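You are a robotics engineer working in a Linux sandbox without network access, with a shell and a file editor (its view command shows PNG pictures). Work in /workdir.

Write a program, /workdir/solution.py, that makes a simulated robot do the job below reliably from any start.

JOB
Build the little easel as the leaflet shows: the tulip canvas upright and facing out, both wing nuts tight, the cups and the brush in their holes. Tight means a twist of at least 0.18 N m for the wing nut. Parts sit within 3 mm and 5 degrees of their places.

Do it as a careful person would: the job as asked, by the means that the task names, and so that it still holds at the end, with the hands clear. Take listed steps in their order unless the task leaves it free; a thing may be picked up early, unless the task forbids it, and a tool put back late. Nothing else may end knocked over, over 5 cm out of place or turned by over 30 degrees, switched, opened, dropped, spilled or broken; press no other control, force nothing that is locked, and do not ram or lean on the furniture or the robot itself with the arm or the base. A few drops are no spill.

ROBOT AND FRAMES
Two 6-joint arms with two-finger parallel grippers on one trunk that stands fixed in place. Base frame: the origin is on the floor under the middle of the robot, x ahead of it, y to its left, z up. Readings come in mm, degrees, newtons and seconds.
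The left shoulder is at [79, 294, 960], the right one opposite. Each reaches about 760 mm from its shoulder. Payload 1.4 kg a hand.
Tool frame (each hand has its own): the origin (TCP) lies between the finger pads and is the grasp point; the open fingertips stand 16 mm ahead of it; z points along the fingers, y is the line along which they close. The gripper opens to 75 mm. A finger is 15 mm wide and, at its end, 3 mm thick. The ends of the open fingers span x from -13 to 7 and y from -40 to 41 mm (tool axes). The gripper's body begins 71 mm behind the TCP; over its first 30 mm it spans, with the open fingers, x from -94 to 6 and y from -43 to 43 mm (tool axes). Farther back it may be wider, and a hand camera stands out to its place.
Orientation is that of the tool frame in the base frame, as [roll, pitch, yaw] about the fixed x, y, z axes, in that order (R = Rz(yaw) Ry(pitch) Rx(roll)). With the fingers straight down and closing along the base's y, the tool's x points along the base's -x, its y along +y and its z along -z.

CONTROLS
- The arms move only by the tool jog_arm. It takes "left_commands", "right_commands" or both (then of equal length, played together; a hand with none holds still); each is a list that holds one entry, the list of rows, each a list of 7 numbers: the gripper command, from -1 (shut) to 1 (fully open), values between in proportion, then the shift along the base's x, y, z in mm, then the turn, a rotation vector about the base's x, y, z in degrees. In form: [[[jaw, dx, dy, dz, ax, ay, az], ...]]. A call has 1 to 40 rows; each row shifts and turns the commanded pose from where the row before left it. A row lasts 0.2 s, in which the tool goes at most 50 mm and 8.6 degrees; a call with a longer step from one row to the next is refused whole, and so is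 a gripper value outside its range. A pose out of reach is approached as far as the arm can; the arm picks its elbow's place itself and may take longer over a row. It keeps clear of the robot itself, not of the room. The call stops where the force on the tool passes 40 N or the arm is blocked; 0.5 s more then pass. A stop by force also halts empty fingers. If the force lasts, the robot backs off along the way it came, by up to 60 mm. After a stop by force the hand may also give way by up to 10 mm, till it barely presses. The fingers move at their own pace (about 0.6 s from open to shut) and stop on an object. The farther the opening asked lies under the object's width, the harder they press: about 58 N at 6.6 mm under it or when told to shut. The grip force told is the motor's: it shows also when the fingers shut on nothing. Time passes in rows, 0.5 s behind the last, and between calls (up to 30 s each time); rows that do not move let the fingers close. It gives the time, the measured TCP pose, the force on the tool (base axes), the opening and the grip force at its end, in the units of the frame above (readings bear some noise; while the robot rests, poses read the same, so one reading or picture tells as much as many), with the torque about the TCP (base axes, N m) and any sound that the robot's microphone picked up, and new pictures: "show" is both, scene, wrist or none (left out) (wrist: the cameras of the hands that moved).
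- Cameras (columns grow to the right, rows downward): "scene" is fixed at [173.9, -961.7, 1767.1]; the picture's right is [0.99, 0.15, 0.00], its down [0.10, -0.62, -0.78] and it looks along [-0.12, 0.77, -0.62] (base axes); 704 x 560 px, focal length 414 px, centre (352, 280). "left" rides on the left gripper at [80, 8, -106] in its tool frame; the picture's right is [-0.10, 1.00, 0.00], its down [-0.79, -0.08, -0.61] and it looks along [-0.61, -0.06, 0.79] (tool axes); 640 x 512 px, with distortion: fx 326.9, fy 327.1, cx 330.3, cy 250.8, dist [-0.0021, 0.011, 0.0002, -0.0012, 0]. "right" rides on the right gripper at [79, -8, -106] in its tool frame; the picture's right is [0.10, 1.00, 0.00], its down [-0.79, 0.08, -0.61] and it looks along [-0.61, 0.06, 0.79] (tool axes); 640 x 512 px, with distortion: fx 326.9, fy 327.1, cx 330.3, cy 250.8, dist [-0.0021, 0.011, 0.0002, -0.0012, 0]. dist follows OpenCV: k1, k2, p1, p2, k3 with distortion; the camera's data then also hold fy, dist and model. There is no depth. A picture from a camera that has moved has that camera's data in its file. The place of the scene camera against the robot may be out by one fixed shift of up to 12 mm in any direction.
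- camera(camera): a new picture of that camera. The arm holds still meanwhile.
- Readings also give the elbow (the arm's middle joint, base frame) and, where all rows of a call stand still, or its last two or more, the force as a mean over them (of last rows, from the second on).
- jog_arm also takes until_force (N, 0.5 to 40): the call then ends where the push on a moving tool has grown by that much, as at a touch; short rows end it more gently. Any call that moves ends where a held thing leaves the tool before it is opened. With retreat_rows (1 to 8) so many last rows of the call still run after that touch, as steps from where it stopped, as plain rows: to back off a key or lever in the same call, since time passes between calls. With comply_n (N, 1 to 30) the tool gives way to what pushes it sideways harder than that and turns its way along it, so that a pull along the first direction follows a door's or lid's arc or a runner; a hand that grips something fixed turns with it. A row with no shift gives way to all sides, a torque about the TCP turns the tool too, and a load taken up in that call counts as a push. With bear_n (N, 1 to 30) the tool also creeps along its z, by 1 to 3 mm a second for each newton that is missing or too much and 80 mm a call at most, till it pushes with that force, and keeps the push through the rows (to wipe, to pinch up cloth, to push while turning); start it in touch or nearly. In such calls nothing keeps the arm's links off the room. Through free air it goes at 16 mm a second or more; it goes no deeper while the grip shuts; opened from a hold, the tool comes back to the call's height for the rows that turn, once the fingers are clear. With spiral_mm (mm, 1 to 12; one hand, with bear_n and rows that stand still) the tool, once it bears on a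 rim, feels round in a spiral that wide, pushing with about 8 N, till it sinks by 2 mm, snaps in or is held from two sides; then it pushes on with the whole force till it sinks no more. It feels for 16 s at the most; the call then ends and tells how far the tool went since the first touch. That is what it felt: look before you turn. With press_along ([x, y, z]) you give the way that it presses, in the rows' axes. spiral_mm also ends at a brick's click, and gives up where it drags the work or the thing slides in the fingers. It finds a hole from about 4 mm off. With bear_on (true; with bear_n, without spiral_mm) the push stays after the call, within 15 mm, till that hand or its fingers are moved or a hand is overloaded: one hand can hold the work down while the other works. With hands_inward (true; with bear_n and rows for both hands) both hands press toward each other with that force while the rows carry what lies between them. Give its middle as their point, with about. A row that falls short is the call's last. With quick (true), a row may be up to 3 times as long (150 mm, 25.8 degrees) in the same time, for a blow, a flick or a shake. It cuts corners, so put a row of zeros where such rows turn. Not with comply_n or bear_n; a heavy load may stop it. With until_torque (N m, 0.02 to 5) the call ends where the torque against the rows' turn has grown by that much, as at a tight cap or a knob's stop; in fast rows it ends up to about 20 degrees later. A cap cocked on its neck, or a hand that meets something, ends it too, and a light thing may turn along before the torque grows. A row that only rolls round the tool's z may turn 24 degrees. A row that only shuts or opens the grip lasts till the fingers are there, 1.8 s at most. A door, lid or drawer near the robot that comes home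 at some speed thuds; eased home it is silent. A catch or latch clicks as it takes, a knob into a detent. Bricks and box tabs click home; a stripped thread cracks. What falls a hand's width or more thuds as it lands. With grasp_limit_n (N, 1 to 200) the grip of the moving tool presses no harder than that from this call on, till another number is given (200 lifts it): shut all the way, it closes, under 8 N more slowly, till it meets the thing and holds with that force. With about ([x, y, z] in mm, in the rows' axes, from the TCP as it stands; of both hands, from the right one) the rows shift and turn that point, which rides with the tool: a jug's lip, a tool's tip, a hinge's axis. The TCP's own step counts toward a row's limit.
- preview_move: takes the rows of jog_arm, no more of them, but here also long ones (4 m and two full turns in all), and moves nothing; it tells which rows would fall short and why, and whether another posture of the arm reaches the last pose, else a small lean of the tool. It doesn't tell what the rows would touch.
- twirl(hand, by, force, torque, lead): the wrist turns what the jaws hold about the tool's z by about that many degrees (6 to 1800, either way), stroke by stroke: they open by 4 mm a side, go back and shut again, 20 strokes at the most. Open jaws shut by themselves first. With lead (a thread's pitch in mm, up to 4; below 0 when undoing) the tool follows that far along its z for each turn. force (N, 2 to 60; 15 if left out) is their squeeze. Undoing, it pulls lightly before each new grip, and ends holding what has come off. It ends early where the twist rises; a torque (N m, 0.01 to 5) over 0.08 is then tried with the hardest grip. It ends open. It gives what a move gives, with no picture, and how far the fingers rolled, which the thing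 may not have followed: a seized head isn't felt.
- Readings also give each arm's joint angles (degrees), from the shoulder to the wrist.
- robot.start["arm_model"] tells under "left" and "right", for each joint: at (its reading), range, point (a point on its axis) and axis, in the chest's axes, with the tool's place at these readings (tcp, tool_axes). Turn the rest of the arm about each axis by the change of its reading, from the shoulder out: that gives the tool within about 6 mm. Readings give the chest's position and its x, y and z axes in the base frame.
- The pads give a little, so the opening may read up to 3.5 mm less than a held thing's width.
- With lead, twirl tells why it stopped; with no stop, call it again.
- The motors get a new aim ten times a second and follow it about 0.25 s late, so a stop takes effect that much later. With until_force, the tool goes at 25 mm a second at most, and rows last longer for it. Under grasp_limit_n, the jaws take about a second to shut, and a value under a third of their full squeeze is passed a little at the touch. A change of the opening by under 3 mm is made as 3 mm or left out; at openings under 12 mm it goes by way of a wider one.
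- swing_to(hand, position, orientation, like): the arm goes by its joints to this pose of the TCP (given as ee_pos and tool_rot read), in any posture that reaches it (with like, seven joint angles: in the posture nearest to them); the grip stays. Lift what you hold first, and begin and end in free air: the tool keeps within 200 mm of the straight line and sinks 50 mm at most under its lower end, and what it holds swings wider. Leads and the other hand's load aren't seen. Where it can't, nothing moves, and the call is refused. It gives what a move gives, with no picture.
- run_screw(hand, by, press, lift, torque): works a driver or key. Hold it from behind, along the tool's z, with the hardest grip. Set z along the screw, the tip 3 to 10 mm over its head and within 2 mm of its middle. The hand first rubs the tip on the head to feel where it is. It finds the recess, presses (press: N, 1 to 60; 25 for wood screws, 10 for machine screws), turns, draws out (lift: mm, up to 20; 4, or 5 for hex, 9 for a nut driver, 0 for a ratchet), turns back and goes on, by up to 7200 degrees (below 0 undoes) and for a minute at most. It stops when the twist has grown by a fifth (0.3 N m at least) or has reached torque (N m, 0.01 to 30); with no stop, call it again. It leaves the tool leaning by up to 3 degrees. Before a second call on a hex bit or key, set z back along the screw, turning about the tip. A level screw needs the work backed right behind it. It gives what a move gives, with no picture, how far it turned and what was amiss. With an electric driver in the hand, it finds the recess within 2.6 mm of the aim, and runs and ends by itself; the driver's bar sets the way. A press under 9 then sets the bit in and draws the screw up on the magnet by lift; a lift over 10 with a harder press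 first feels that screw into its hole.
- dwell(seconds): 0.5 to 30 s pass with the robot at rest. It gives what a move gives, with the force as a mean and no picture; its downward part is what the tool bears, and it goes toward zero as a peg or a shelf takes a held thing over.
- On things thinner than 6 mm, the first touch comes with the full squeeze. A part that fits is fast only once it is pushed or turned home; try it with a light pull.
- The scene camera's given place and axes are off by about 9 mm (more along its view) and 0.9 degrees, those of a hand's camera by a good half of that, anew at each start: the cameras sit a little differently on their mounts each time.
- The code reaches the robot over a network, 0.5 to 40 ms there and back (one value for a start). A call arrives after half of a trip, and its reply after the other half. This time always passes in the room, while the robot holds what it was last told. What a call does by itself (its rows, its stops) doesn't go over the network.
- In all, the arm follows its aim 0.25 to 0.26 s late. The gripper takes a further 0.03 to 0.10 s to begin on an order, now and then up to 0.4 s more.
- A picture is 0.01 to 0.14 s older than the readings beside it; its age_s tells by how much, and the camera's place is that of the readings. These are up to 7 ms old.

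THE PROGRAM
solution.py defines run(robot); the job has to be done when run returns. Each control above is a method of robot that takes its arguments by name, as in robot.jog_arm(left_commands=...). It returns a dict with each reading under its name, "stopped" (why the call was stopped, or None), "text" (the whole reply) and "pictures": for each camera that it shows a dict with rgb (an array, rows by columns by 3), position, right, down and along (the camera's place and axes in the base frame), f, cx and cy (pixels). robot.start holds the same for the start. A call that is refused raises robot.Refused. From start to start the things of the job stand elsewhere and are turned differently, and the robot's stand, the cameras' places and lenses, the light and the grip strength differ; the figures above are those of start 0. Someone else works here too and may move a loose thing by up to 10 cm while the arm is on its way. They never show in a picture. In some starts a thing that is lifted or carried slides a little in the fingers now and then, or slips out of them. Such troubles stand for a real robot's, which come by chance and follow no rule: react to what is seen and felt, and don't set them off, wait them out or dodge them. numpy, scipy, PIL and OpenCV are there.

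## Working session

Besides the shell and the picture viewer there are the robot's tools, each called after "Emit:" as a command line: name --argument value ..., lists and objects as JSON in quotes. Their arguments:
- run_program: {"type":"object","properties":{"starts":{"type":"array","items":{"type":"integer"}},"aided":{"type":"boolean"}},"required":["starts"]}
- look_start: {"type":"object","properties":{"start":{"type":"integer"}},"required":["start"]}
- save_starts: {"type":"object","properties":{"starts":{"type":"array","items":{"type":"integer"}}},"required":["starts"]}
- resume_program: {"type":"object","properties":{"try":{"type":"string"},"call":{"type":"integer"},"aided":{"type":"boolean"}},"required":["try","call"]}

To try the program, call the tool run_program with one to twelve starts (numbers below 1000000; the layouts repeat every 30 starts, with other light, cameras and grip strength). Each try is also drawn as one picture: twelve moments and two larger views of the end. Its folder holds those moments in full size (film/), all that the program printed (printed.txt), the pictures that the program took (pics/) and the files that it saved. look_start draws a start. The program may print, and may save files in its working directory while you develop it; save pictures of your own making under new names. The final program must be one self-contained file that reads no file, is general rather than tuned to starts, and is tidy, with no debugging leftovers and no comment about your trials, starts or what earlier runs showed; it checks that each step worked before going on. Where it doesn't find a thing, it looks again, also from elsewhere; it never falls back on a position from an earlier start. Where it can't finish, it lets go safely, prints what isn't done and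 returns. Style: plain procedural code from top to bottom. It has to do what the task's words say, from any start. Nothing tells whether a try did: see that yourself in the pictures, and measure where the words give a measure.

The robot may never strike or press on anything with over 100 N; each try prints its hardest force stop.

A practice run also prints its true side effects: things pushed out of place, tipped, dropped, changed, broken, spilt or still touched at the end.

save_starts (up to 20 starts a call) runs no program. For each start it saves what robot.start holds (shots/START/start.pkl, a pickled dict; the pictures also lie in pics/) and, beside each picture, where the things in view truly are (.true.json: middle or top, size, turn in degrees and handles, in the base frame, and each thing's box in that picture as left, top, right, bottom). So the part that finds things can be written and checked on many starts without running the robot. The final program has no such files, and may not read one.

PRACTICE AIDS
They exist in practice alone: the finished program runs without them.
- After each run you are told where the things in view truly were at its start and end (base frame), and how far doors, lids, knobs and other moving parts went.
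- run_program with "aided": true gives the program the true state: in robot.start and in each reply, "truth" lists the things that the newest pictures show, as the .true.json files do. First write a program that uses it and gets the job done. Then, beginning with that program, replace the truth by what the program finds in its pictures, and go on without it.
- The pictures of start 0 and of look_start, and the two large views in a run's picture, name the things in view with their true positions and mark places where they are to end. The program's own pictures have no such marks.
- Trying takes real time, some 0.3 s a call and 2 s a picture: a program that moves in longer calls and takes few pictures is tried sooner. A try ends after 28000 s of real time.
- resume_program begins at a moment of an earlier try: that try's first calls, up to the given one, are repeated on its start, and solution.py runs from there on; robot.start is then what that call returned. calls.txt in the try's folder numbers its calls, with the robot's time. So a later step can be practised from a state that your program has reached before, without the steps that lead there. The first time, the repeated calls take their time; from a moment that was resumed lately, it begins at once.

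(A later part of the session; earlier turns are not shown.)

```bash
cd /workdir && sed -n 680,963p src/work.py
```

```text
    return ((apply(inv(W) @ tool(held['hand']) @ held['pose'], tips) - apply(goal, tips)) @ step['out']).max()


def way_in(step, goal, height):
    """The tool's pose with the held part so high over its home."""
    return S['things']['base']['pose'] @ frame(step['out'] * height) @ goal @ inv(S['held']['pose'])


def turned(T, point, turns):
    """The tool's pose turned about one of its points by each of the rotation vectors."""
    return frame(apply(T, point), rot(turns)) @ frame(-apply(T, point)) @ T


def relax(hand):
    """Takes the strain off a hand that is held fast."""
    for _ in range(2):
        drive(hand, [tool(hand)] * 2)


def press_home(step, goal, hands):
    """Pushes the entered part home, harder and with a wiggle where it sticks. True if it got there."""
    held, W = S['held'], S['things']['base']['pose']
    hand, out, tip = held['hand'], W[:3, :3] @ step['out'], apply(held['pose'], np.mean(step['tips'], 0))
    S['goal'][hand] = way_in(step, goal, max(min(height_of(step, goal), step['lead'] - 5), 0))
    glide(hand, way_in(step, goal, -1), 6, push=-out * step['force'][0] / 2, point=tip)
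    log('home?', height_of(step, goal), off_by(hand, way_in(step, goal, 0), tip))
    T = way_in(step, goal, 0)
    wiggle = np.array([(1, 0), (0, 1), (-1, 0), (0, -1), (0, 0), (0, 0)]) @ [W[:3, 0], np.cross(out, W[:3, 0])] * 0.8
    for force in step['force']:
        drive(hand, turned(T, tip, wiggle), -out * force, tip, (6, 2))
        log('pushed', force, height_of(step, goal), off_by(hand, T, tip), gap(T, tool(hand))[3:], S['now'][hand + '_force'])
        if height_of(step, goal) < 0.8:
            break
    drive(hand, [T] * 2, pace=(6, 2))
    log('eased', height_of(step, goal), off_by(hand, T, tip))
    return height_of(step, goal) < 3


def centre_home(step, goal, hands):
    """Stands the canvas down in the middle of the groove, along which it can slide."""
    held, along = S['held'], S['things']['base']['pose'][:3, 0]
    hand, lead = held['hand'], 0.0
    for attempt in range(6):
        S['goal'][hand], T = tool(hand), frame(along * lead) @ way_in(step, goal, 0)
        settle(hand, shift(z=4) @ T, held['pose'][:3, 3], 1.0, tries=2)
        drive(hand, shift(z=np.array([2, 0, -1, -1, -1])) @ T, -np.array([0, 0, 0, 1, 2])[:, None] * UP, held['pose'][:3, 3])
        line_up(step, hands)
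        aside = off_by(hand, way_in(step, goal, 0), held['pose'][:3, 3]) @ along
        log('aside', aside, height_of(step, goal))
        if abs(aside) < 1.0:
            break
        lead -= aside / 2
    return height_of(step, goal) < 3


def see_nut(hand, pose):
    """Where the nut stands on its stud and how it is turned, seen between the open fingers; None if it isn't there."""
    view = look(hand)
    prior = inv(view['pose']) @ pose
    best = fit(view, NUT, best_shift(view, NUT, prior, 6), [2, 2, 1, 0.5, 0.5, 1.5], (), (3, 2, 1.5, 1, 0.8), prior)
    if best['support'] < 0.62:
        starts = [best_shift(view, NUT, prior @ rz(turn), 12) for turn in range(0, 180, 12)]
        best = max((fit(view, NUT, start, [3, 3, 1, 0.5, 0.5, 5]) for start in starts), key=lambda r: r['support'])
    seen = view['pose'] @ best['C']
    log_fit(view, 'nut', NUT, best, (), gap(pose, seen))
    return frame(seen[:3, 3]) @ rz(yaw_of(seen)) if best['support'] > 0.55 else None


def turn_nut(hand, at, grip, start, end):
    """Turns the gripped nut clockwise from start to end, slowly once it bites. True if it is tight."""
    def trails(turn):
        return wrap(yaw_of(tool(hand) @ inv(grip)) - turn)

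    if drive(hand, frame(at) @ rz(np.linspace(start, end, 13)[1:]) @ grip, pace=(30, 8), until_torque=0.15) and trails(end) < 1.3:
        log('stroke', start - end, trails(end), opening(hand))
        return False
    for turn in np.arange(end + trails(end) - 3, end - 4, -3):
        drive(hand, [frame(at) @ rz(turn) @ grip] * 3)
        log('tighten', turn - end, trails(turn), S['now'][hand + '_ft_torque'][2])
        if trails(turn) > TIGHT and abs(S['now'][hand + '_ft_torque'][2]) > 0.28:
            return True
    return False


def screw_home(step, goal, hands):
    """Runs the caught nut down in quarter turns, holding it by the hub and by the wing tips in turn, till it is tight."""
    line_up(step, hands)
    log('caught?', height_of(step, goal))
    if height_of(step, goal) > step['lead'] - 1.6:
        return False
    held, S['held'] = S['held'], None
    hand, grip = held['hand'], inv(held['pose'])
    end, nut = yaw_of(S['things']['base']['pose'] @ goal) - 90, tool(hand) @ held['pose']
    start, unseen = end + 90, 0
    for stroke in range(48):
        if turn_nut(hand, nut[:3, 3], grip, start, end):
            S['held'] = dict(held, width=opening(hand))
            return True
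        nut = tool(hand) @ inv(grip)
        nut, grip = frame(nut[:3, 3]) @ rz(yaw_of(nut)), shift(z=1) @ inv(held['pose'])
        drive(hand, [tool(hand)] * 3 + list(frame(nut[:3, 3]) @ rz(np.linspace(end, end + 90, 13)) @ grip), pace=(30, 8), width=46)
        seen = see_nut(hand, nut)
        nut, unseen = (nut, unseen + 1) if seen is None else (seen, 0)
        start = min(end + 12 + (yaw_of(nut) - end - 12) % 90, end + 96)
        settle(hand, frame(nut[:3, 3]) @ rz(start) @ grip, held['pose'][:3, 3], 1.2, tries=2)
        set_grip(hand, 0, 2)
        if opening(hand) < 9 or unseen > 5:
            break
    raise Trouble('the ' + held['name'] + ' could not be tightened')


TIGHT = 1.9


def drop_home(step, goal, hands):
    """Lowers the washer till the fingertips are just over the crossbar. True if it is seen to be on the stud."""
    held = S['held']
    S['goal'][held['hand']] = way_in(step, goal, height_of(step, goal))
    glide(held['hand'], way_in(step, goal, 3), 2)
    seen = line_up(step, hands)
    off = off_by(held['hand'], way_in(step, goal, 0), held['pose'][:3, 3])
    log('home?', seen, off, (tool(held['hand']) @ held['pose'])[2, 2])
    return seen and norm(off[:2]) < 8 and off[2] < 8


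def twist_in(step, goal, hands):
    """Twists the entered peg on, under a push that the loose base can bear. True if it is far enough in to stay."""
    held = S['held']
    hand, out, tip = held['hand'], S['things']['base']['pose'][:3, :3] @ step['out'], apply(held['pose'], step['tips'][0])
    for force in step['force']:
        k = ramp([(0, 0, force / 2), (2, 0, force)] + [(3, 8, force), (3, -8, force)] * 4 + [(3, 0, force)])
        drive(hand, turned(way_in(step, goal, max(height_of(step, goal) - 2, 0)), tip, k[:, :1] * out), -k[:, 1:] * out, tip)
        drive(hand, [way_in(step, goal, height_of(step, goal))] * 3)
        line_up(step, hands)
        depth = step['lead'] - height_of(step, goal)
        log('twisted', force, depth, off_by(hand, way_in(step, goal, 0), tip))
        if not 1.5 < depth < 6:
            break
    return depth > 3


def insert(step, goal, hands):
    """Works the held part into the mouth of its place and then home."""
    held, lead = S['held'], step['lead']
    hand, out = held['hand'], S['things']['base']['pose'][:3, :3] @ step['out']
    strokes = np.array([leaning(step, goal, signs)[0][[0, 6, 14, 24]] for signs in step['leans']])
    q, slack = solve_arm(hand, strokes)
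    free = clearance(hand, q.reshape(-1, 6), opening(hand), obstacles(hand)).reshape(slack.shape)
    ease = np.minimum(slack.min(1), 6) + np.minimum(free.min(1), 3) * 2
    order = [int(k) for k in np.argsort(-ease) if ease[k] > min(ease.max() - 2, 4)]
    log('leans', slack.min(1), free.min(1), order)
    for attempt in range(12):
        settle(hand, way_in(step, goal, lead + 6), apply(held['pose'], np.mean(step['tips'], 0)), 1.5, out, 2)
        line_up(step, hands)
        poses, forces, points = leaning(step, goal, step['leans'][order[attempt % len(order)]])
        settle(hand, poses[0], points[0], 1.0, out, 3)
        drive(hand, poses[1:], forces[1:], points[1:])
        log('entered?', attempt, height_of(step, goal) - lead, off_by(hand, poses[-1], points[-1]))
        if height_of(step, goal) < lead - step['bite'] and step['finish'](step, goal, hands):
            return
        drive(hand, [tool(hand)] * 2)
    raise Trouble('the ' + held['name'] + ' did not go in')


def bring(step, goal):
    """Takes the held part to just before its place, and the other hand to where it can watch. Gives the hands that see it."""
    hand = S['held']['hand']
    travel(hand, S['things']['base']['pose'] @ frame(step['hover']) @ goal @ inv(S['held']['pose']))
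    hands = [hand] + watch(step, goal, [way_in(step, goal, 0), way_in(step, goal, step['lead'])])
    line_up(step, hands)
    return hands


# ---------------------------------------------------------------- checking a fitted part, and pinching a peg home

def see_fitted(view, name, step):
    """How the part that was let go sits in the easel, or None if the view doesn't show it there; and the easel's pose."""
    thing = S['things'][name]
    follow_base([view])
    thing['pose'] = S['things']['base']['pose'] @ thing['seat']
    mate, slide = see_mate(view, step, in_front(view, 'base')), 4 * (step['kind'] == 'peg')
    prior, others = mate['C'] @ thing['seat'], in_front(view, name)
    hold = firmness(thing['seat'], 1.2 + slide * np.abs(step['out']), (1.5, 1.5, 1.5))
    starts = [mate['C'] @ frame(step['out'] * way * slide) @ thing['seat'] for way in {0, -1, 1, -2, -3, 2} if slide or way == 0]
    part = max((fit(view, thing['model'], start, hold, others, (3, 2, 1.5, 1, 0.8)) for start in starts), key=lambda r: r['support'])
    seat, line = inv(mate['C']) @ part['C'], unit(apply(inv(mate['C']), (0, 0, 0)) - thing['seat'][:3, 3])
    off = gap(thing['seat'], seat)[:3] * (1 - np.abs(step['out']) * (slide > 0))
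    log_fit(view, 'placed ' + name, thing['model'], part, others, gap(step['goal'], seat))
    log('placed', name, view['hand'], mate['support'], part['count'], part['support'], gap(step['goal'], seat)[:3], norm(off - line * (off @ line)))
    there = part['support'] > 0.56 and part['count'] > 20 and norm(off - line * (off @ line)) < 3
    return seat if there else None, view['pose'] @ mate['C']


def is_there(name, step):
    """True if a hand's camera shows the part in its place, from where the hands are or from another side."""
    for turn, hand in enumerate([S['things'][name]['by'], OTHER[S['things'][name]['by']]] * 3):
        if turn > 1:
            poses = lookouts(hand, S['things'][name]['pose'][:3, 3], 160 + 20 * turn, obstacles(hand))
            if len(poses) == 0:
                continue
            travel(hand, poses[0], 75)
        if see_fitted(look(hand), name, step)[0] is not None:
            return True
    return False


PINCH = np.array([-3.0, 0.0, 7.0])


def pinch_costs(hand, step, things, least=2):
    """The least cost of setting the fingers before a peg and behind its upright, first straight and then askew.

    Gives that cost and, in the base's frame, the tool's two poses; the hand comes from the upright's outer side.
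    """
    outward = 90 - 90 * np.sign(step['goal'][0, 3])
    flip, pitch, roll, askew = np.array([(180 * (pitch > 0), pitch, roll, askew) for pitch in (-46, -50, -55, -60, 60, 63)
                                         for roll in (0, -4, 4) for askew in (-33, 33)]).T
    poses = np.array([step['goal'] @ shift(y=-4) @ rx(roll) @ rz(outward + flip + turn) @ ry(-pitch) @ frame(R=DOWN) @ frame(-PINCH)
                      for turn in (0 * askew, askew)])
    stations = np.concatenate([poses, shift(y=-8) @ poses[:1], shift(y=-8) @ poses[:1] @ shift(z=-30), poses[1:] @ shift(z=-30)])
    cost = effort(hand, things['base']['pose'] @ stations, 75, scenery(things), least) + np.abs(roll) / 4 + (pitch > 0)
    return cost.min(), poses[:, cost.argmin()]


def pinch(hand, end, width):
    """Shuts the fingers bit by bit from that opening on, while the tool goes to end, and opens them again."""
    poses = np.concatenate([[S['goal'][hand]] * 3, between(S['goal'][hand], end, 10), [end] * 4])
    S['goal'][hand] = end
    send(hand, forward(hand, beyond(hand, solve_arm(hand, poses)[0])), ramp([(0, width + 8), (3, width), (10, 29), (3, 25)])[:, 0], grasp_limit_n=200)
    log('pinched', opening(hand), S['now'][hand + '_gripper_force'], gap(end, tool(hand)))
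    set_grip(hand, 68)


def pinch_home(name, step):
    """Squeezes the entered peg into its upright. True once it is seen to be home.

    The straight pinch ends when the peg's tip comes out behind and meets the finger; the askew one leaves room for the tip,
    and a last straight one sets the peg square again.
    """
    costs, poses = both_hands(pinch_costs, step, S['things'])
    log('pinch', costs)
    if np.isinf(costs.min()):
        raise Trouble('there is no room to press the ' + name + ' home')
    hand, (straight, askew) = list(SIDE)[costs.argmin()], poses[costs.argmin()]
    park(OTHER[hand])
    travel(hand, S['things']['base']['pose'] @ shift(y=-6) @ straight @ shift(z=-30), 75)
    for attempt in range(5):
        seat, W = see_fitted(look(hand), name, step)
        log_truth(name)
        if seat is not None:
            S['things'][name]['seat'] = seat
        proud = (S['things'][name]['seat'] - step['goal'])[:3, 3] @ step['out']
        if seat is not None and proud < 1.5 + 0.3 * attempt or seat is None and attempt > 0:
            break
        if proud > 6:
            settle(hand, W @ shift(y=1 - proud / 2) @ straight, PINCH, 1.5, tries=2, width=75)
            pinch(hand, W @ shift(y=-1) @ straight, 38 + proud)
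        glide(hand, W @ straight)
        settle(hand, W @ shift(y=-1) @ askew, PINCH, 1.5, tries=2)
        pinch(hand, W @ askew, 44)
        glide(hand, W @ shift(y=2) @ straight)
        pinch(hand, S['goal'][hand], 46)
        glide(hand, W @ straight @ shift(z=-30), width=75)
    return seat is not None and proud < 2.7


def step(kind, place, lead, hover, tips=((0, 0, 0),), out=UP, force=(2.5, 5, 10), sense=1, bite=3.2, finish=press_home,
         leans=((1, 1), (1, -1), (-1, -1), (-1, 1))):
    return dict(kind=kind, goal=shift(*place), lead=lead, hover=np.array(hover, float), tips=tips, out=np.array(out, float),
                force=force, sense=sense, bite=bite, finish=finish, leans=leans)


ENDS = [(x, 0, 0) for x in POSTS]
ONE_WAY = ((1, -1), (-1, -1))
STEPS = ([step('upright', (x, 35, 0), 18, (0, 0, 48), [(0, 0, -18)]) for x in POSTS[::-1]]
         + [step('peg', (x, 27.2, 22), 20, (0, -42, 18), [(0, 20, 0)], (0, -1, 0), (2.5, 3, 3.5),
                 bite=1.2, finish=twist_in, leans=ONE_WAY) for x in POSTS]
         + [step('ledge', (0, 35, 29), 131, (0, 0, 178), ENDS, sense=-1),
            step('canvas', (0, 16.3, 42), 13, (0, -22, 42), ENDS, finish=centre_home, leans=ONE_WAY),
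            step('clamp', (0, 35, 132), 28, (0, 0, 75), ENDS, sense=-1),
            step('crossbar', (0, 35, 160), 23, (0, 0, 48), ENDS, sense=-1)]
         + [step('washer', (x, 35, 172), 11, (0, 0, 36), sense=-1, finish=drop_home) for x in POSTS]
         + [step('nut', (x, 35, 174), 9, (0, 0, 34), sense=-1, bite=0.8, finish=screw_home) for x in POSTS]
         + [step('cup', (x, -50, -16), 16, (0, 0, 45)) for x in (-45, 45)] + [step('brush', (103, -48, -16), 16, (0, 0, 45))])
```

```bash
cd /workdir && cat src/ctl.py src/devlog.py
```

```text
# ---------------------------------------------------------------- moving

class Trouble(Exception):
    """A step did not work out; the text says how."""


def reading(hand):
    now = S['now']
    return frame(now[hand + '_ee_pos'], Rotation.from_euler('xyz', now[hand + '_tool_rot'], degrees=True).as_matrix())


def angles(hand):
    return joints(hand, reading(hand))[0]


def tool(hand):
    return true_pose(hand, angles(hand))


def opening(hand):
    return S['now'][hand + '_opening']


def send(hand, aims, width=None, **options):
    """Plays the aims (commanded poses) row by row. True if the call ran to its end."""
    jaws = np.zeros(len(aims)) + (S['jaw'][hand] if width is None else np.clip(width / 37.5 - 1, -1, 1))
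    S['jaw'][hand] = jaws[-1]
    for first in range(0, len(aims), 40):
        part = np.concatenate([[S['aim'][hand]], aims[first:first + 40]])
        rows = np.column_stack([jaws[first:first + 40], gap(part[:-1], part[1:])]).tolist()
        S['now'] = S['robot'].jog_arm(**{hand + '_commands': [rows]}, **options)
        short = S['now']['stopped'] or 'out of reach' in S['now']['text']
        log_call(hand, part, options)
        S['aim'][hand] = reading(hand) if short else part[-1]
        check_hold(hand)
        if short:
            return False
    return True


def check_hold(hand):
    """Notes a part that has slipped out of the fingers as lying somewhere below them."""
    held = S['held']
    if held and held['hand'] == hand and (opening(hand) < held['width'] - 4 or 'left the tool' in str(S['now']['stopped'])):
        pose = tool(hand) @ held['pose']
        under = shift(*pose[:2, 3], TABLE) @ rz(yaw_of(pose @ inv(KINDS[held['kind']]['rest']))) @ KINDS[held['kind']]['rest']
        S['things'][held['name']] = new_thing(held['kind'], held['source'] if norm((pose - held['source'])[:2, 3]) < 15 else under)
        S['held'], S['goal'][hand] = None, tool(hand)
        S['doubts'].add(held['name'])
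        raise Trouble('the ' + held['name'] + ' slipped out of the fingers')


def new_thing(kind, pose):
    return {'kind': kind, 'model': KINDS[kind]['model'], 'pose': pose}


def in_rows(hand, path, pace):
    """Cuts a path of joint angles into commanded poses, at most pace mm and degrees apart."""
    aims = [S['aim'][hand]]
    for a, b in zip([joints(hand, aims[0])[0]] + list(path[:-1]), path):
        count = int(np.abs(b - a).max() / 9) + 1
        while True:
            poses = np.concatenate([aims[-1:], forward(hand, np.linspace(a, b, count + 1)[1:])])
            steps = gap(poses[:-1], poses[1:])
            excess = max(norm(steps[:, :3]).max() / pace[0], norm(steps[:, 3:]).max() / pace[1])
            if excess <= 1:
                break
            count = int(count * excess) + 1
        aims += list(poses[1:])
    return np.array(aims[1:])


def set_grip(hand, width, rows=3, **options):
    send(hand, np.array([S['aim'][hand]] * rows), width, **options)


def leverage(hand, q, point):
    """For each joint, the shift (m) of a point of the tool and its turn, per radian."""
    links = chain(hand, q)
    axes = joint_axes(hand, links)
    at = (links[6][..., :3, :3] * np.asarray(point, float)[..., None, :]).sum(-1) + links[6][..., :3, 3]
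    arms = at[..., None, :] - np.stack([link[..., :3, 3] for link in links[:6]], -2)
    return np.concatenate([np.cross(axes, arms) / 1000, axes], -1)


def stiffness(hand, T, point, way):
    """The force (N) for each mm that a point of the tool, held in line, is commanded beyond a stop."""
    J = leverage(hand, solve_arm(hand, T)[0], point)[:, :3]
    return way @ np.linalg.solve(1000 * J.T @ (np.radians(1 / STIFFNESS)[:, None] * J), way)


def beyond(hand, q, push=(0, 0, 0), point=(0, 0, 0)):
    """The command with which the soft joints reach q, bear the load, and push (N) with a point of the tool."""
    loads, held = [(point, push)], S['held']
    if held and held['hand'] == hand:
        loads.append((apply(held['pose'], KINDS[held['kind']]['middle']), UP * held['weight']))
    torque = sum((leverage(hand, q, at)[..., :3] * np.asarray(force, float)[..., None, :]).sum(-1) for at, force in loads)
    return np.clip(q + S['lag'][hand] + torque / STIFFNESS, Q_LOW + 0.5, Q_HIGH - 0.5)


def drive(hand, poses, push=(0, 0, 0), point=(0, 0, 0), pace=(30, 6), **options):
    """Takes the tool through true poses."""
    S['goal'][hand] = poses[-1]
    return send(hand, in_rows(hand, beyond(hand, solve_arm(hand, np.asarray(poses))[0], push, point), pace), **options)


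def glide(hand, T, step=12.0, **options):
    """Goes straight to T, in rows of step mm at most."""
    way = gap(S['goal'][hand], T)
    count = int(max(norm(way[:3]) / step, norm(way[3:]) / 5)) + 1
    return drive(hand, between(S['goal'][hand], T, count), **options)


def off_by(hand, T, point):
    return apply(tool(hand), point) - apply(T, point)


def settle(hand, T, point=(0, 0, 0), within=1.0, way=UP, tries=4, **options):
    """Goes to T through free air and corrects till the point is within so many mm, twice that along the way."""
    offs = []
    for attempt in range(tries):
        glide(hand, T, **options)
        off = off_by(hand, T, point)
        offs.append(off)
        if norm(off - way * (off @ way) / 2) < within:
            break
        S['lag'][hand] += 0.5 * np.clip(solve_arm(hand, T)[0] - angles(hand), -2, 2)
    log('  settle', *offs)


# ---------------------------------------------------------------- calibration

def look(hand):
    """A picture of the hand's camera, with the camera's pose and the hand itself masked out."""
    reply = S['robot'].camera(camera=hand)
    view = make_view(reply['pictures'][hand])
    view.update(hand=hand, q=angles(hand), opening=opening(hand))
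    view['pose'] = camera_pose(hand, view['q'])
    view['blocked'] = cover(view, gripper(round(view['opening'])), inv(S['mount'][hand]), 3)
    log_view(view, reply)
    return view


def misses(sights, marks):
    out = np.zeros((len(sights), 6))
    for hand in SIDE:
        own = [i for i, sight in enumerate(sights) if sight['hand'] == hand]
        if own:
            q, C, mark = (np.array([sights[i][key] for i in own]) for key in ('q', 'C', 'mark'))
            out[own] = untwist(inv(marks[mark]) @ camera_pose(hand, q) @ C)
    return out


def note_sight(view, result, mark):
    """Keeps a measured pose of something that stands still, for the arm's calibration."""
    slop = adjoint(inv(S['mount'][view['hand']] @ result['C'])) * [0.5, 0.5, 0.5, 0.12, 0.12, 0.12]
    spread = np.linalg.inv(result['info'] + np.eye(6) * 1e-3) + slop @ slop.T
    S['sights'].append({'hand': view['hand'], 'q': view['q'], 'C': result['C'], 'mark': mark,
                        'weight': np.linalg.inv(np.linalg.cholesky(spread))})


def oddness():
    """How unusual both arms' errors are, in spreads; a shoulder's level shift counts by what is left of it at the tool."""
    away = np.array([S['errors'][hand] - ARM_USUAL for hand in SIDE])
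    for row, hand in zip(away, SIDE):
        q = joints(hand, frame((400, 300 * SIDE[hand], 850), DOWN))[0]
        row[12:14] = (true_pose(hand, q) - forward(hand, q))[:2, 3] - [1.4, 0]
    return away / ARM_SPREAD


def calibrate():
    """Adjusts both arms' errors and the places of the things seen till all sights agree."""
    sights, size = S['sights'], len(ARM_USUAL)
    weights = np.array([sight['weight'] for sight in sights])
    own = np.array([sight['mark'] for sight in sights])
    for scale in (30, 8, 4, 3):
        marks = np.array(S['marks'])
        miss, odd = misses(sights, marks), oddness()
        J = np.zeros((len(sights), 6, 2 * size + 3 * len(marks)))
        hold = np.eye(J.shape[2]) / 100
        for k in range(size):
            for hand in SIDE:
                S['errors'][hand][k] += 0.01
            change, odder = (misses(sights, marks) - miss) / 0.01, (oddness() - odd) / 0.01
            for i, hand in enumerate(SIDE):
                S['errors'][hand][k] -= 0.01
                J[:, :, i * size + k] = change * np.array([sight['hand'] == hand for sight in sights])[:, None]
                hold[i * size:(i + 1) * size, i * size + k] = odder[i]
        for k, step in enumerate(np.eye(3) * 0.01):
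            J[np.arange(len(sights)), :, 2 * size + 3 * own + k] = (misses(sights, nudged(marks, step)) - miss) / 0.01
        miss = (weights @ miss[..., None])[..., 0]
        trust = 1 / np.sqrt(1 + (norm(miss) / scale) ** 2)
        J = np.vstack([((weights @ J) * trust[:, None, None]).reshape(6 * len(sights), -1), hold])
        step = -np.linalg.solve(J.T @ J, J.T @ np.concatenate([(miss * trust[:, None]).ravel(), odd.ravel(), np.zeros(3 * len(marks))]))
        for i, hand in enumerate(SIDE):
            S['errors'][hand] += step[i * size:(i + 1) * size]
        S['marks'] = list(nudged(marks, step[2 * size:].reshape(-1, 3)))
    log('calibrate', len(sights), np.sort(norm(miss))[[len(miss) // 2, -1]], *[S['errors'][hand].round(1) for hand in SIDE])


def nudged(T, step):
    """The pose slid over the table and turned about its own origin by step (x, y, yaw)."""
    step = np.asarray(step, float)
    return frame(T[..., :3, 3] + step * [1, 1, 0], (rz(step[..., 2]) @ T)[..., :3, :3])


def begin(robot):
    S.clear()
    S.update(robot=robot, now=robot.start, sights=[], marks=[], jaw={hand: 1.0 for hand in SIDE},
             errors={hand: ARM_USUAL.copy() for hand in SIDE}, mount={hand: mount(hand) for hand in SIDE})
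    S.update(aim={hand: reading(hand) for hand in SIDE}, goal={hand: tool(hand) for hand in SIDE},
             lag={hand: np.zeros(6) for hand in SIDE}, things={}, held=None, blank={}, doubts=set(), failed=[], keep_off=[], shunned=[],
             table=np.array([[100, -820], [860, 840]]), prepared=0, done=0, unchecked=None, upset=False)


def find_camera(hand):
    views = []
    for width in (30, 50, 75):
        set_grip(hand, width, 4)
        views.append(look(hand))
        views[-1]['blocked'][:] = 0
    S['mount'][hand], support = find_mount(hand, views)
    S['blank'][hand] = {key: views[-1][key] for key in ('hand', 'fx', 'fy', 'cx', 'cy', 'dist')}
    S['blank'][hand]['blocked'] = cover(views[-1], gripper(75), inv(S['mount'][hand]), 3)
    log('mount', hand, untwist(inv(mount(hand)) @ S['mount'][hand]), support)
import pickle, time, os
np.set_printoptions(precision=2,suppress=True,linewidth=220)
D={'n':0,'v':0,'log':None,'calls':[],'t0':time.process_time()}
def log(*a):
    if D['log'] is None: D['log']=open('log.txt','w')
    print(f"[{D['n']}]",*[round(float(x),2) if isinstance(x,(float,np.floating)) else x for x in a],file=D['log']); D['log'].flush()
def log_call(hand,part,options):
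    D['n']+=1; r=S['now']
    with open('calls.pk','ab') as f: pickle.dump(dict(n=D['n'],hand=hand,aims=part[[0,-2,-1]],rows=len(part)-1,options=options,jaw=S['jaw'][hand],now={k:v for k,v in r.items() if k!='pictures'}),f)
    if r['stopped'] or 'reach' in r['text']: log('!!',hand,r['stopped'],[l for l in r['text'].split('\n') if 'reach' in l])
def log_view(view,reply):
    D['n']+=1; view['n']=D['n']
    d={k:v for k,v in view.items() if k not in ('rgb','gx','gy','blocked')}; d['mount']=S['mount'][view['hand']]; d['truth']=D['truth']=reply.get('truth')
    with open('views.pk','ab') as f: pickle.dump(d,f)
def truth(name,hand=None):
    r=S['robot'].camera(camera=hand or 'scene'); D['n']+=1
    return [t for t in r.get('truth',[]) if t['name']==name]
def log_fit(view,name,model,result,others,delta):
    log('  fit',name,'n',result['count'],'sup',result['support'],delta)
    pts=contour(view,model,result['C'],others)[0]
    with open('fits.pk','ab') as f: pickle.dump(dict(n=view['n'],name=name,uv=project(view,apply(result['C'],pts)),C=result['C'],support=result['support']),f)
def checkpoint(**extra):
    with open('state_%d.pk'%D['n'],'wb') as f: pickle.dump(({k:v for k,v in S.items() if k not in('robot','now','views')},{k:v for k,v in S['now'].items() if k!='pictures'},extra),f)
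def restore(robot,path):
    s,now,extra=pickle.load(open(path,'rb')); S.clear(); S['pressing']=None; S.update(s); S['robot']=robot; S['now']=now; D['n']=int(path.split('_')[-1][:-3]); return extra
def log_truth(name=None):
    kinds={'base':'base','upright':'upright','peg':'peg','ledge':'canvas ledge','canvas':'tulip','clamp':'clamp','crossbar':'crossbar','washer':'washer','nut':'nut','cup':'cup','brush':'brush'}
    tr=D.get('truth') or []; b=[t for t in tr if t['name']=='easel base']
    if b: D['base']=shift(*b[0]['centre'])@shift(z=13)@rz(b[0]['yaw'])
    if 'base' not in D: return
    for t in tr:
        if name is None or kinds[name.split()[0]] in t['name']:
            p=apply(inv(D['base']),t['centre'])
            if abs(p[0])<130 and abs(p[1])<85: log('  TRUTH',t['name'],p,'yaw',wrap(t['yaw']-yaw_of(D['base'])),'tilt',t['tilt'],t['foot_top_z'])
def restore_at(robot,run,n):
    import glob
    d=glob.glob('/workdir/runs/'+run+'*')[0]; k=max(k for k in [int(f.split('_')[-1][:-3]) for f in glob.glob(d+'/state_*.pk')] if k<=n); extra=restore(robot,d+'/state_%d.pk'%k); D['n']=n
    with open(d+'/calls.pk','rb') as f:
        while f.peek(1):
            c=pickle.load(f)
            if k<c['n']<=n: S['now']=c['now']; h=c['hand']; S['aim'][h]=c['aims'][-1]; S['jaw'][h]=c['jaw']; S['goal'][h]=tool(h)
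    return extra
def log_end():
    log('END',S['done'],S['now']['time'],time.process_time()-D['t0']); print('calls',D['n'],'cpu',round(time.process_time()-D['t0']))
```

```bash
cd /workdir && cat src/find.py src/parts.py src/dev3.py lg.py; ls runs | tail -12
```

```text
# ---------------------------------------------------------------- finding things

CELL = 2.0
GRID = np.stack(np.meshgrid(np.arange(100, 860, CELL), np.arange(-820, 840, CELL), [TABLE], indexing='ij'), -1)[:, :, 0]
COARSE = cv2.resize(GRID, None, fx=1 / 5, fy=1 / 5)
# Each colour's log(red / green) and log(blue / green), less the table's, and how far each may stray from that.
TINTS = {'table': ((0, -0.05), (0.12, 0.3)), 'wood': ((0.4, -0.14), (0.17, 0.25)), 'dark': ((0.6, -0.12), (0.22, 0.3)),
         'brass': ((0.37, -0.7), (0.3, 0.45)), 'blue': ((-0.22, 0.6), (0.3, 0.35)), 'paper': ((0.25, 0.15), (0.2, 0.3)),
         'steel': ((0.3, 0.08), (0.17, 0.2)), 'red': ((1.0, -0.1), (0.55, 0.45))}


def likeness(view, *colours):
    """How much each pixel is of each of these colours."""
    level = np.log(cv2.GaussianBlur(np.float32(view['rgb']), (0, 0), 0.7) + 3)
    tint = level[..., ::2] - level[..., 1:2]
    green = tint[::3, ::3][(tint[::3, ::3] < [-0.02, -0.2]).all(-1) & (view['blocked'][::3, ::3] == 0)]
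    tint -= np.median(green, 0) if len(green) > 300 else np.float32([-0.12, -0.41])
    away = [(tint - np.float32(TINTS[colour][0])) / np.float32(TINTS[colour][1]) for colour in colours]
    return np.dstack([np.clip(1.5 - np.hypot(part[..., 0], part[..., 1]), 0, 1) for part in away])


def pixels(view, points, mask=None):
    """Where the points lie in the view, and how finely it shows a level face there; with a mask, zero on it and outside."""
    P = apply(inv(view['pose']), points)
    uv, shown = project(view, P), P[..., 2] > 40
    shown &= ~hidden(points.reshape(-1, 3), view['pose'][:3, 3], PLATFORM['solids'], 3).reshape(shown.shape)
    if mask is not None:
        shown &= (uv > 2).all(-1) & (uv < np.array(mask.shape[::-1]) - 3).all(-1) & (sample(mask, uv) == 0)
    return uv, shown * (view['pose'][2, 3] - points[..., 2]) * 300 ** 2 / norm(P) ** 3


def covered(view):
    """The pixels that the hand and the known things take up."""
    mask = view['blocked']
    for thing in S['things'].values():
        mask = cover(view, thing['model'], inv(view['pose']) @ thing['pose'], 2, mask)
    return mask


def from_above(views, colour, levels):
    """A map of the table: 1 where something of that colour stands between the levels, -1 where it is bare, 0 if unknown."""
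    total, weights = 0, 0.02
    for view in views:
        layers = np.dstack([likeness(view, colour, 'table'), np.float32(covered(view) == 0)])
        coarse = np.float32([np.dstack(pixels(view, COARSE + level * UP)) for level in levels])
        maps = [cv2.resize(rough, GRID.shape[1::-1]) for rough in coarse]
        found = np.array([cv2.remap(layers, np.ascontiguousarray(fine[..., :2]), None, cv2.INTER_LINEAR) for fine in maps])
        weight = maps[0][..., 2] * (found[..., 2].min(0) > 0.99)
        total, weights = total + weight * (found[..., 0].min(0) - found[..., 1].max(0)), weights + weight
    return total / weights


def find_table(views):
    """Notes the low and the high corner of the green table top."""
    green = cv2.blur(from_above(views, 'wood', [0]), (5, 5)) < -0.3
    labels = cv2.connectedComponents(cv2.morphologyEx(green.astype(np.uint8), cv2.MORPH_OPEN, np.ones((7, 7))))[1]
    sizes = np.bincount(labels.ravel()) * (np.arange(labels.max() + 1) > 0)
    S['table'] = np.percentile(GRID[sizes[labels] > sizes.max() / 10][:, :2], [0.2, 99.8], axis=0)


def on_table(points, margin):
    return ((points[..., :2] > S['table'][0] + margin) & (points[..., :2] < S['table'][1] - margin)).all(-1)


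def footprint(model, pose, border):
    """A filter that answers to the model's outline from above, with bare table round it."""
    bodies = [apply(pose, body['corners']) for body in model['solids']]
    bodies = [corners[:, 1::-1] / CELL for corners in bodies if corners[:, 2].min() < 15]
    half = int(np.abs(np.vstack(bodies)).max()) + border + 2
    inside = np.zeros((2 * half + 1,) * 2, np.uint8)
    for corners in bodies:
        cv2.fillConvexPoly(inside, cv2.convexHull(np.round((corners + half) * 8).astype(np.int32)), 1, shift=3)
    outside = cv2.dilate(inside, np.ones((2 * border + 1,) * 2)) - inside
    return np.float32(inside / inside.sum() - outside / outside.sum())


def centred(model, rest):
    """The resting pose, shifted so that the middle of what lies on the table is at the origin."""
    corners = apply(rest, np.vstack([body['corners'] for body in model['solids']]))
    low = corners[corners[:, 2] < 15]
    return frame(-(low.min(0) + low.max(0)) / 2 * [1, 1, 0]) @ rest


def guesses(views, kind, rest, count):
    """The likeliest places of a thing of that kind, by its colour and its outline from above, each with its score."""
    model = KINDS[kind].get('sign', KINDS[kind]['model'])
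    rest, seen = centred(model, rest), from_above(views, KINDS[kind]['colour'], KINDS[kind]['levels'])
    best, yaws = np.zeros(seen.shape, np.float32), np.zeros(seen.shape)
    for yaw in range(0, 360, 5 if np.ptp(bounds(model)) > 60 else 15):
        score = cv2.filter2D(seen, -1, footprint(model, rz(yaw) @ rest, 3))
        yaws[score > best], best = yaw, np.maximum(score, best)
    best *= on_table(GRID, 10)
    for _ in range(count):
        cell = np.unravel_index(best.argmax(), best.shape)
        yield best[cell], [frame(GRID[cell]) @ rz(yaws[cell] + flip) @ rest for flip in (0, 180)]
        best[norm(GRID - GRID[cell]) < 20] = 0


def judge(views, name, reach):
    """Refines a thing's place in the views. Gives the share of its edges that they bear out."""
    thing = S['things'][name]
    results = [sight(view, name, reach, max(reach, 4)) for view in views]
    weights = np.array([r['count'] / norm(r['C'][:3, 3]) for r in results]) ** 2 + 1e-9
    trust = weights * np.array([r['support'] for r in results]) ** 6 + 1e-15
    thing['pose'] = nudged(thing['pose'], np.average([gap(thing['pose'], r['pose'])[[0, 1, 5]] for r in results], 0, trust))
    return np.average([r['support'] for r in results], 0, weights) * min(max(r['count'] for r in results) / 45, 1)


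def locate(views, name, hints=(), least=0.85):
    """Searches the views for a thing, among all that is not known yet, and notes it if found. Gives the places that look like it."""
    kind, masks, found = name.split()[0], [covered(view) for view in views], []
    points = KINDS[kind]['model']['points']
    tries = [(0.3 if k else 0.6, [pose]) for k, pose in enumerate(hints)]
    for k, (score, poses) in enumerate(tries + [guess for guess in guesses(views, kind, KINDS[kind]['rest'], 5) if guess[0] > 0.42]):
        shown = [np.sqrt(pixels(view, apply(poses[0], points), mask)[1].clip(0)).sum() for view, mask in zip(views, masks)]
        best = [views[k] for k in np.argsort(shown)[-3:]]
        for pose in poses:
            S['things'][name] = easel(pose) if kind == 'base' else new_thing(kind, pose)
            judge(best, name, np.clip(np.ptp(points, axis=0).max() / 12, 5, 30))
            support = judge(best, name, 2) * on_table(S['things'][name]['pose'][:3, 3], 0)
            thing = S['things'].pop(name)
            inside = room(apply(thing['pose'], fill(thing['model'], 8)[:, None, :3]), np.zeros(1), scenery(S['things'])) < 0
            if inside.mean() < 0.25 or k < len(hints):
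                found.append((support + score / 3, support, score, thing))
    log('locate', name, *[np.array(f[1:3]) for f in sorted(found, key=lambda f: -f[0])[:4]])
    found.sort(key=lambda f: -f[0])
    S['things'].update([(name, thing) for total, support, score, thing in found if support > 0.5 and total > least][:1])
    return [apply(thing['pose'], points.mean(0)) for total, support, score, thing in found if score > 0.62]


def learn_from_base(views):
    """Finds the base while the arms' errors are still unknown, and learns them from where each view shows it."""
    def fits(pose, reach):
        return [fit(view, BASE, best_shift(view, BASE, inv(view['pose']) @ pose, reach), [30, 30, 30, 8, 8, 8],
                    widths=(8, 6, 4, 2.5, 1.5, 1, 0.8)) for view in views]

    poses = [pose for score, pair in guesses(views, 'base', KINDS['base']['rest'], 2) for pose in pair]
    pose, results = max(((pose, fits(pose, 45)) for pose in poses), key=lambda p: sum(r['support'] ** 4 * r['count'] for r in p[1]))
    S['marks'] = [pose]
    for _ in range(3):
        good = [(view, r) for view, r in zip(views, results) if r['support'] > 0.75 and r['count'] > 100]
        log('base', S['marks'][0][:2, 3], yaw_of(S['marks'][0]), [(r['count'], round(r['support'], 2)) for r in results if r['count']])
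        if not good:
            raise Trouble('the base was not found')
        S['sights'] = []
        for view, result in good:
            note_sight(view, result, 0)
        calibrate()
        for view in views:
            view['pose'] = camera_pose(view['hand'], view['q'])
        results = fits(S['marks'][0], 8)
    S['things']['base'] = easel(S['marks'][0])


SPOTS = GRID[30::8, ::8].reshape(-1, 3) + 8 * UP


def look_round(wanted, nearest):
    """Takes a view, from that distance or farther, of as much as it can of the spots of the table that are wanted."""
    chance, options = np.random.default_rng(int(wanted.sum() * 1000)), []
    for hand in SIDE:
        for point, distance in zip(chance.choice(SPOTS, 6, p=wanted / wanted.sum()), nearest + np.array([0, 0, 60, 60, 120, 180])):
            for T in lookouts(hand, point, distance, scenery(S['things']))[:5]:
                view = dict(S['blank'][hand], pose=T @ S['mount'][hand])
                options.append((wanted @ np.minimum(pixels(view, SPOTS, covered(view))[1], (240 / nearest) ** 2), hand, T))
    for gain, hand, T in sorted(options, key=lambda option: -option[0])[:5]:
        with contextlib.suppress(Trouble):
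            park(OTHER[hand])
            travel(hand, T, 75)
            return [look(hand)]
    return []


def on_rack():
    """Places on the rack's plate and ridges where a washer might lie."""
    seats = [(x, y, 16) for x in (-10, 0, 10) for y in (-55, -100)] + [(x, y, 8) for x in (-15, -5, 5, 15) for y in (-32, -38, -72, -82, -116)]
    taken = np.array([thing['pose'][:3, 3] for thing in S['things'].values()])
    return [pose for pose in S['things']['rack']['pose'] @ frame(seats) if norm(pose[:3, 3] - taken).min() > 18]


def hunt(name, views=()):
    """Looks for a thing till it is found: round where it was, wherever else it could lie, and closely at what is like it."""
    views, wanted, hints = list(views), on_table(SPOTS, 15) * np.clip(8 - SPOTS[:, 0] / 100, 1e-3, 1), []
    lost = S['things'].get(name)
    if lost:
        corners = apply(lost['pose'], np.vstack([body['corners'] for body in lost['model']['solids']]))
        if corners[:, 2].max() > TABLE + 20:
            for hand in SIDE:
                park(hand)
            S['keep_off'] = [(np.eye(4), corners.min(0) - [100, 100, 0], corners.max(0) + [100, 100, 0])]
        hints = [S['things'].pop(name)['pose']] + (on_rack() if lost['kind'] == 'washer' else [])
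        wanted *= 0.01 + np.exp(-(norm((SPOTS - corners.mean(0))[:, :2]) / 90) ** 2)
    fresh, visited = views, [np.zeros(3)]
    for attempt in range(14):
        suspects = [spot for spot in locate(views, name, hints, 0.85 - 0.005 * attempt) if norm(spot - visited).min() > 25] if fresh else []
        if name in S['things']:
            S['things'][name]['hunted'] = True
            S['doubts'].discard(name)
            S['keep_off'] = []
            return views
        for view in fresh:
            wanted *= np.exp(-2.5 * pixels(view, SPOTS, covered(view))[1].clip(0, 1))
        if suspects and 2 * len(visited) < attempt + 3:
            visited.append(suspects[0])
            fresh = look_round(np.exp(-norm(SPOTS - suspects[0]) / 15), 170)
        else:
            fresh = look_round(wanted, 220)
        views = views + fresh
    S['things'].update({name: lost} if lost else {})
    raise Trouble('the ' + name + ' was not found')


def turn_tulips_front(views):
    """Gives the canvas the pose, of the two that its outline allows, that has the red of the tulips on its front."""
    thing, red = S['things']['canvas'], {-1: [0.0], 1: [0.0]}
    for view in views:
        side = int(np.sign(apply(inv(thing['pose']), view['pose'][:3, 3])[1]))
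        face = np.stack(np.meshgrid(np.arange(-60, 60, 2), [6 * side], np.arange(35, 80, 2)), -1).reshape(-1, 3)
        uv, weight = pixels(view, apply(thing['pose'], face), view['blocked'])
        red[side] += [sample(likeness(view, 'red')[..., 0], uv[weight > 0]).mean() - 0.02] if (weight > 0).mean() > 0.7 else []
    log('tulips', red)
    if sum(red[1]) > sum(red[-1]):
        thing['pose'] = thing['pose'] @ rz(180)


SURVEY = [(250, 440, 990, -70, 0), (400, 370, 1020, 5, 25), (300, 330, 1000, 0, 0), (300, 200, 990, -90, 0),
          (330, 110, 1000, -80, 22), (400, 110, 1020, -15, 25), (310, 100, 990, -20, 0)]
SOUGHT = ['leaflet', 'ledge', 'rack', 'clamp', 'upright 1', 'upright 2', 'crossbar', 'stand',
          'cup 1', 'cup 2', 'peg 1', 'peg 2', 'nut 1', 'nut 2']


def add_contents(name, views):
    """Adds the parts that a holder holds."""
    things = S['things']
    if name == 'stand':
        things['stand']['model'] = STAND
        things['canvas'] = new_thing('canvas', things['stand']['pose'] @ shift(z=5))
        turn_tulips_front(views)
    if name == 'rack':
        for part, seat in (('brush', (0, 0, 4)), ('washer 1', (0, -55, 16)), ('washer 2', (0, -100, 16))):
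            things[part] = new_thing(part.split()[0], things['rack']['pose'] @ shift(*seat))


def survey():
    """Learns the arms' errors and finds all that is on the table."""
    views = []
    park('right')
    for hand in SIDE:
        park(hand)
        find_camera(hand)
        for place in SURVEY:
            travel(hand, posture(hand, *place))
            views.append(look(hand))
        park(hand)
    find_table(views)
    learn_from_base(views)
    find_table(views)
    for name in SOUGHT:
        locate(views, name)
        if name in S['things']:
            add_contents(name, views)
    for name in SOUGHT:
        if name not in S['things']:
            views = hunt(name, views)
            add_contents(name, views)
    log('things', {name: np.round([*thing['pose'][:2, 3], yaw_of(thing['pose'])]).tolist() for name, thing in S['things'].items()}, S['table'])
LEAFLET = shape(8, outline([(-210, 0, 1), (210, 0, 1), (210, 167, 265), (-210, 167, 265)]),
                *[{'solids': [solid([(x, y, z) for x in (-210, 210) for z in (low, low + 33) for y in (0.63 * z + 1, 193)])]}
                  for low in range(0, 264, 33)])


def grips(spots, yaws, pitches, width, lying=np.eye(4), best=0):
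    """Ways to hold a part: the tool's pose in the part's frame, the width held and a cost.

    A spot is (x, y, height of the lowest fingertip corner, cost); with a pitch over 0 the hand leans to its camera's side.
    """
    found = []
    for (x, y, z, cost), yaw, pitch in itertools.product(spots, yaws, pitches):
        p = np.radians(pitch)
        z = z + 6 * np.cos(p) + max(7 * np.sin(p), -3.5 * np.sin(p))
        pose = inv(lying) @ shift(x, y, z) @ rz(yaw) @ ry(-pitch) @ frame(R=DOWN) @ inv(PAD)
        found.append({'pose': pose, 'width': width, 'cost': cost + ((pitch - best) / 45) ** 2})
    return found


def spins(turn, step, about_point=(0, 0, 0)):
    return frame(about_point) @ turn(np.arange(0, 360, step)) @ inv(frame(about_point))


PAD = shift(-1.5, 0, 10)
PITCHES = (-32, -24, -16, -8, 0, 10, 20, 30, 38, 45, 51)
LYING = shift(z=7.8) @ ry(90)
ONLY = np.eye(4)[None]

# For each kind of part: its model, how it rests on the table, the turns that leave it the same, and the ways to hold it.
KINDS = {
    'base': dict(model=BASE, colour='wood', levels=(5, 24), weight=1.5, middle=(0, -50, -5), rest=shift(z=26), same=ONLY,
                 grips=grips([(0, -50, -10, 0)], (90, -90), PITCHES[1:], 58.5, best=15)),
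    'upright': dict(model=UPRIGHT, colour='wood', levels=(3, 12), weight=0.33, middle=(0, 0, 70), rest=LYING, same=spins(rz, 180),
                    grips=grips([(z, 0, 2.5, abs(z - 70) / 80) for z in (45, 70, 95)], (0, 180), PITCHES + (42, 48), 15.6, LYING)),
    'peg': dict(model=PEG, colour='dark', levels=(4, 10), weight=0.03, middle=(0, -9, 0), rest=shift(z=7), same=spins(ry, 90),
                grips=grips([(0, -13, -4.8, 0)], (90, -90), PITCHES + (48,), 13.8)),
    'ledge': dict(model=LEDGE, colour='wood', levels=(3, 24), weight=1.3, middle=(0, -10, 12), rest=shift(), same=ONLY,
                  grips=grips([(x, -10.3, 9, abs(x) / 60) for x in (-78, -72, -35, 0, 35, 72, 78)], (0, 180), PITCHES + (48,), 50.8)),
    'canvas': dict(model=CANVAS, colour='paper', levels=(40, 75, 88), weight=0.6, middle=(0, 0, 45), rest=shift(), same=ONLY,
                   askew=(3, 6, 8, 10), grips=grips([(x, 0, 68, abs(x) / 40) for x in (-60, -45, -30, -20, -10, 0, 10, 20, 30, 45, 60)],
                                                    (0, 180), PITCHES + (60, 70), 12)),
    'clamp': dict(model=CLAMP, colour='dark', levels=(2, 10), weight=0.62, middle=(0, -15, 6), rest=shift(), same=ONLY,
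                  grips=grips([(x, -14.6, 2.5, abs(x) / 30) for x in (-25, -12, 0, 12, 25)], (0, 180), PITCHES, 56)),
    'crossbar': dict(model=CROSSBAR, colour='wood', levels=(2, 10), weight=0.25, middle=(0, 0, 6), rest=shift(), same=spins(rz, 180),
                     grips=grips([(x, 0, 2.5, abs(x) / 30) for x in (-25, -12, 0, 12, 25)], (0,), PITCHES, 22)),
    'washer': dict(model=WASHER, askew=(), colour='steel', levels=(1,), weight=0.04, middle=(0, 0, 1), rest=shift(), same=spins(rz, 10), 
                   grips=grips([(0, 0, -2.5, 0)], (0,), PITCHES[2:-2], 20, best=8)
                   + [dict(grip, dip=5) for grip in grips([(2, 0, 3, 4)], (0,), (5, 12, 20), 20)]),
    'nut': dict(model=NUT, colour='brass', levels=(4, 9), weight=0.15, middle=(0, 0, 7), rest=shift(), same=spins(rz, 180), grips=grips([(0, 0, 2.5, 0)], (0,), PITCHES, 13.8, best=25)),
    'cup': dict(model=CUP, askew=(), colour='blue', levels=(5, 38), weight=0.15, force=12, middle=(0, 0, 20), rest=shift(), same=spins(rz, 15), grips=grips([(0, 0, 25, 0)], (0,), PITCHES, 33, best=15)),
    'brush': dict(model=BRUSH, askew=(), colour='red', levels=(4,), weight=0.06, middle=(0, 0, 65), rest=shift(z=4.8) @ ry(90), same=spins(rz, 15), grips=grips([(0, 0, 55, 0)], (0,), PITCHES, 9.6, best=30)),
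    'rack': dict(model=RACK, colour='wood', levels=(1, 7), rest=shift()),
    'stand': dict(model=joined((STAND, np.eye(4)), (CANVAS, shift(z=5))), sign=block(-50, 50, -21, -7, 0, 18), colour='wood',
                  levels=(3, 15), rest=shift()),
    'leaflet': dict(model=LEAFLET, colour='paper', levels=(0,), rest=shift()),
}


LIMIT = 4
def run(robot):
    import glob
    t = robot.start['time']; found = []
    for d in sorted(glob.glob('/workdir/runs/0*')):
        if os.path.exists(d + '/calls.txt') and int(d.split('/')[-1][:3]) >= 34:
            for line in open(d + '/calls.txt'):
                w = line.split()
                if w and w[0].isdigit() and abs(float(w[1]) - t) < 0.06 and os.path.exists(d + '/state_%s.pk' % w[0]): found.append((int(w[0]), d))
    n, d = max(found)
    restore(robot, d + '/state_%d.pk' % n); log('resumed', d, n)
    if 'done' not in S:
        S.update(done=len(S.pop('placed')), prepared=4, unchecked=None, keep_off=[], upset=False); S['things']['base'] = easel(S['things']['base']['pose'])
    try:
        while S['done'] < LIMIT: finish_step()
        print('done', S['done'])
    except Trouble as trouble: print('stopped', trouble)
    for hand in SIDE: look(hand)
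    log_truth()
# python lg.py DIR [from-regex] [extra-drop-regex]: compact log
import sys,re
d=sys.argv[1]; L=open(f'runs/{d}/log.txt').read().split('\n')
if len(sys.argv)>2 and sys.argv[2]:
    i=[k for k,l in enumerate(L) if re.search(sys.argv[2],l)]; L=L[i[0]:] if i else L[-20:]
drop=r"\] +fit |calibrate|mount|settle|line_up|leans|watch|eased|'base'|lifted|TRUTH|\] things|\] sites|\] base |^$"+('|'+sys.argv[3] if len(sys.argv)>3 else '')
out=[]; run=[]
def flush():
    if run:
        out.append('   (%d strokes, %d tighten, %d reach; last: %s)'%(sum('stroke' in l for l in run),sum('tighten' in l for l in run),sum('!!' in l for l in run),run[-1][:60])); run.clear()
for l in L:
    if re.search(drop,l): continue
    if re.search(r'\] (stroke|tighten)|would meet the other|torque grew',l): run.append(l); continue
    flush()
    if 'entered?' in l:
        w=l.split()
        if out and 'entered?' in out[-1]: out[-1]+=' '+w[3]; continue
        l=' '.join(w[:2]+w[3:4])
    out.append(l[:130])
flush(); print('\n'.join(out))
039_start2
039_start21
039_start5
039_start8
040_start0
040_start10
040_start12
040_start15
040_start18
040_start23
040_start29
040_start5
```

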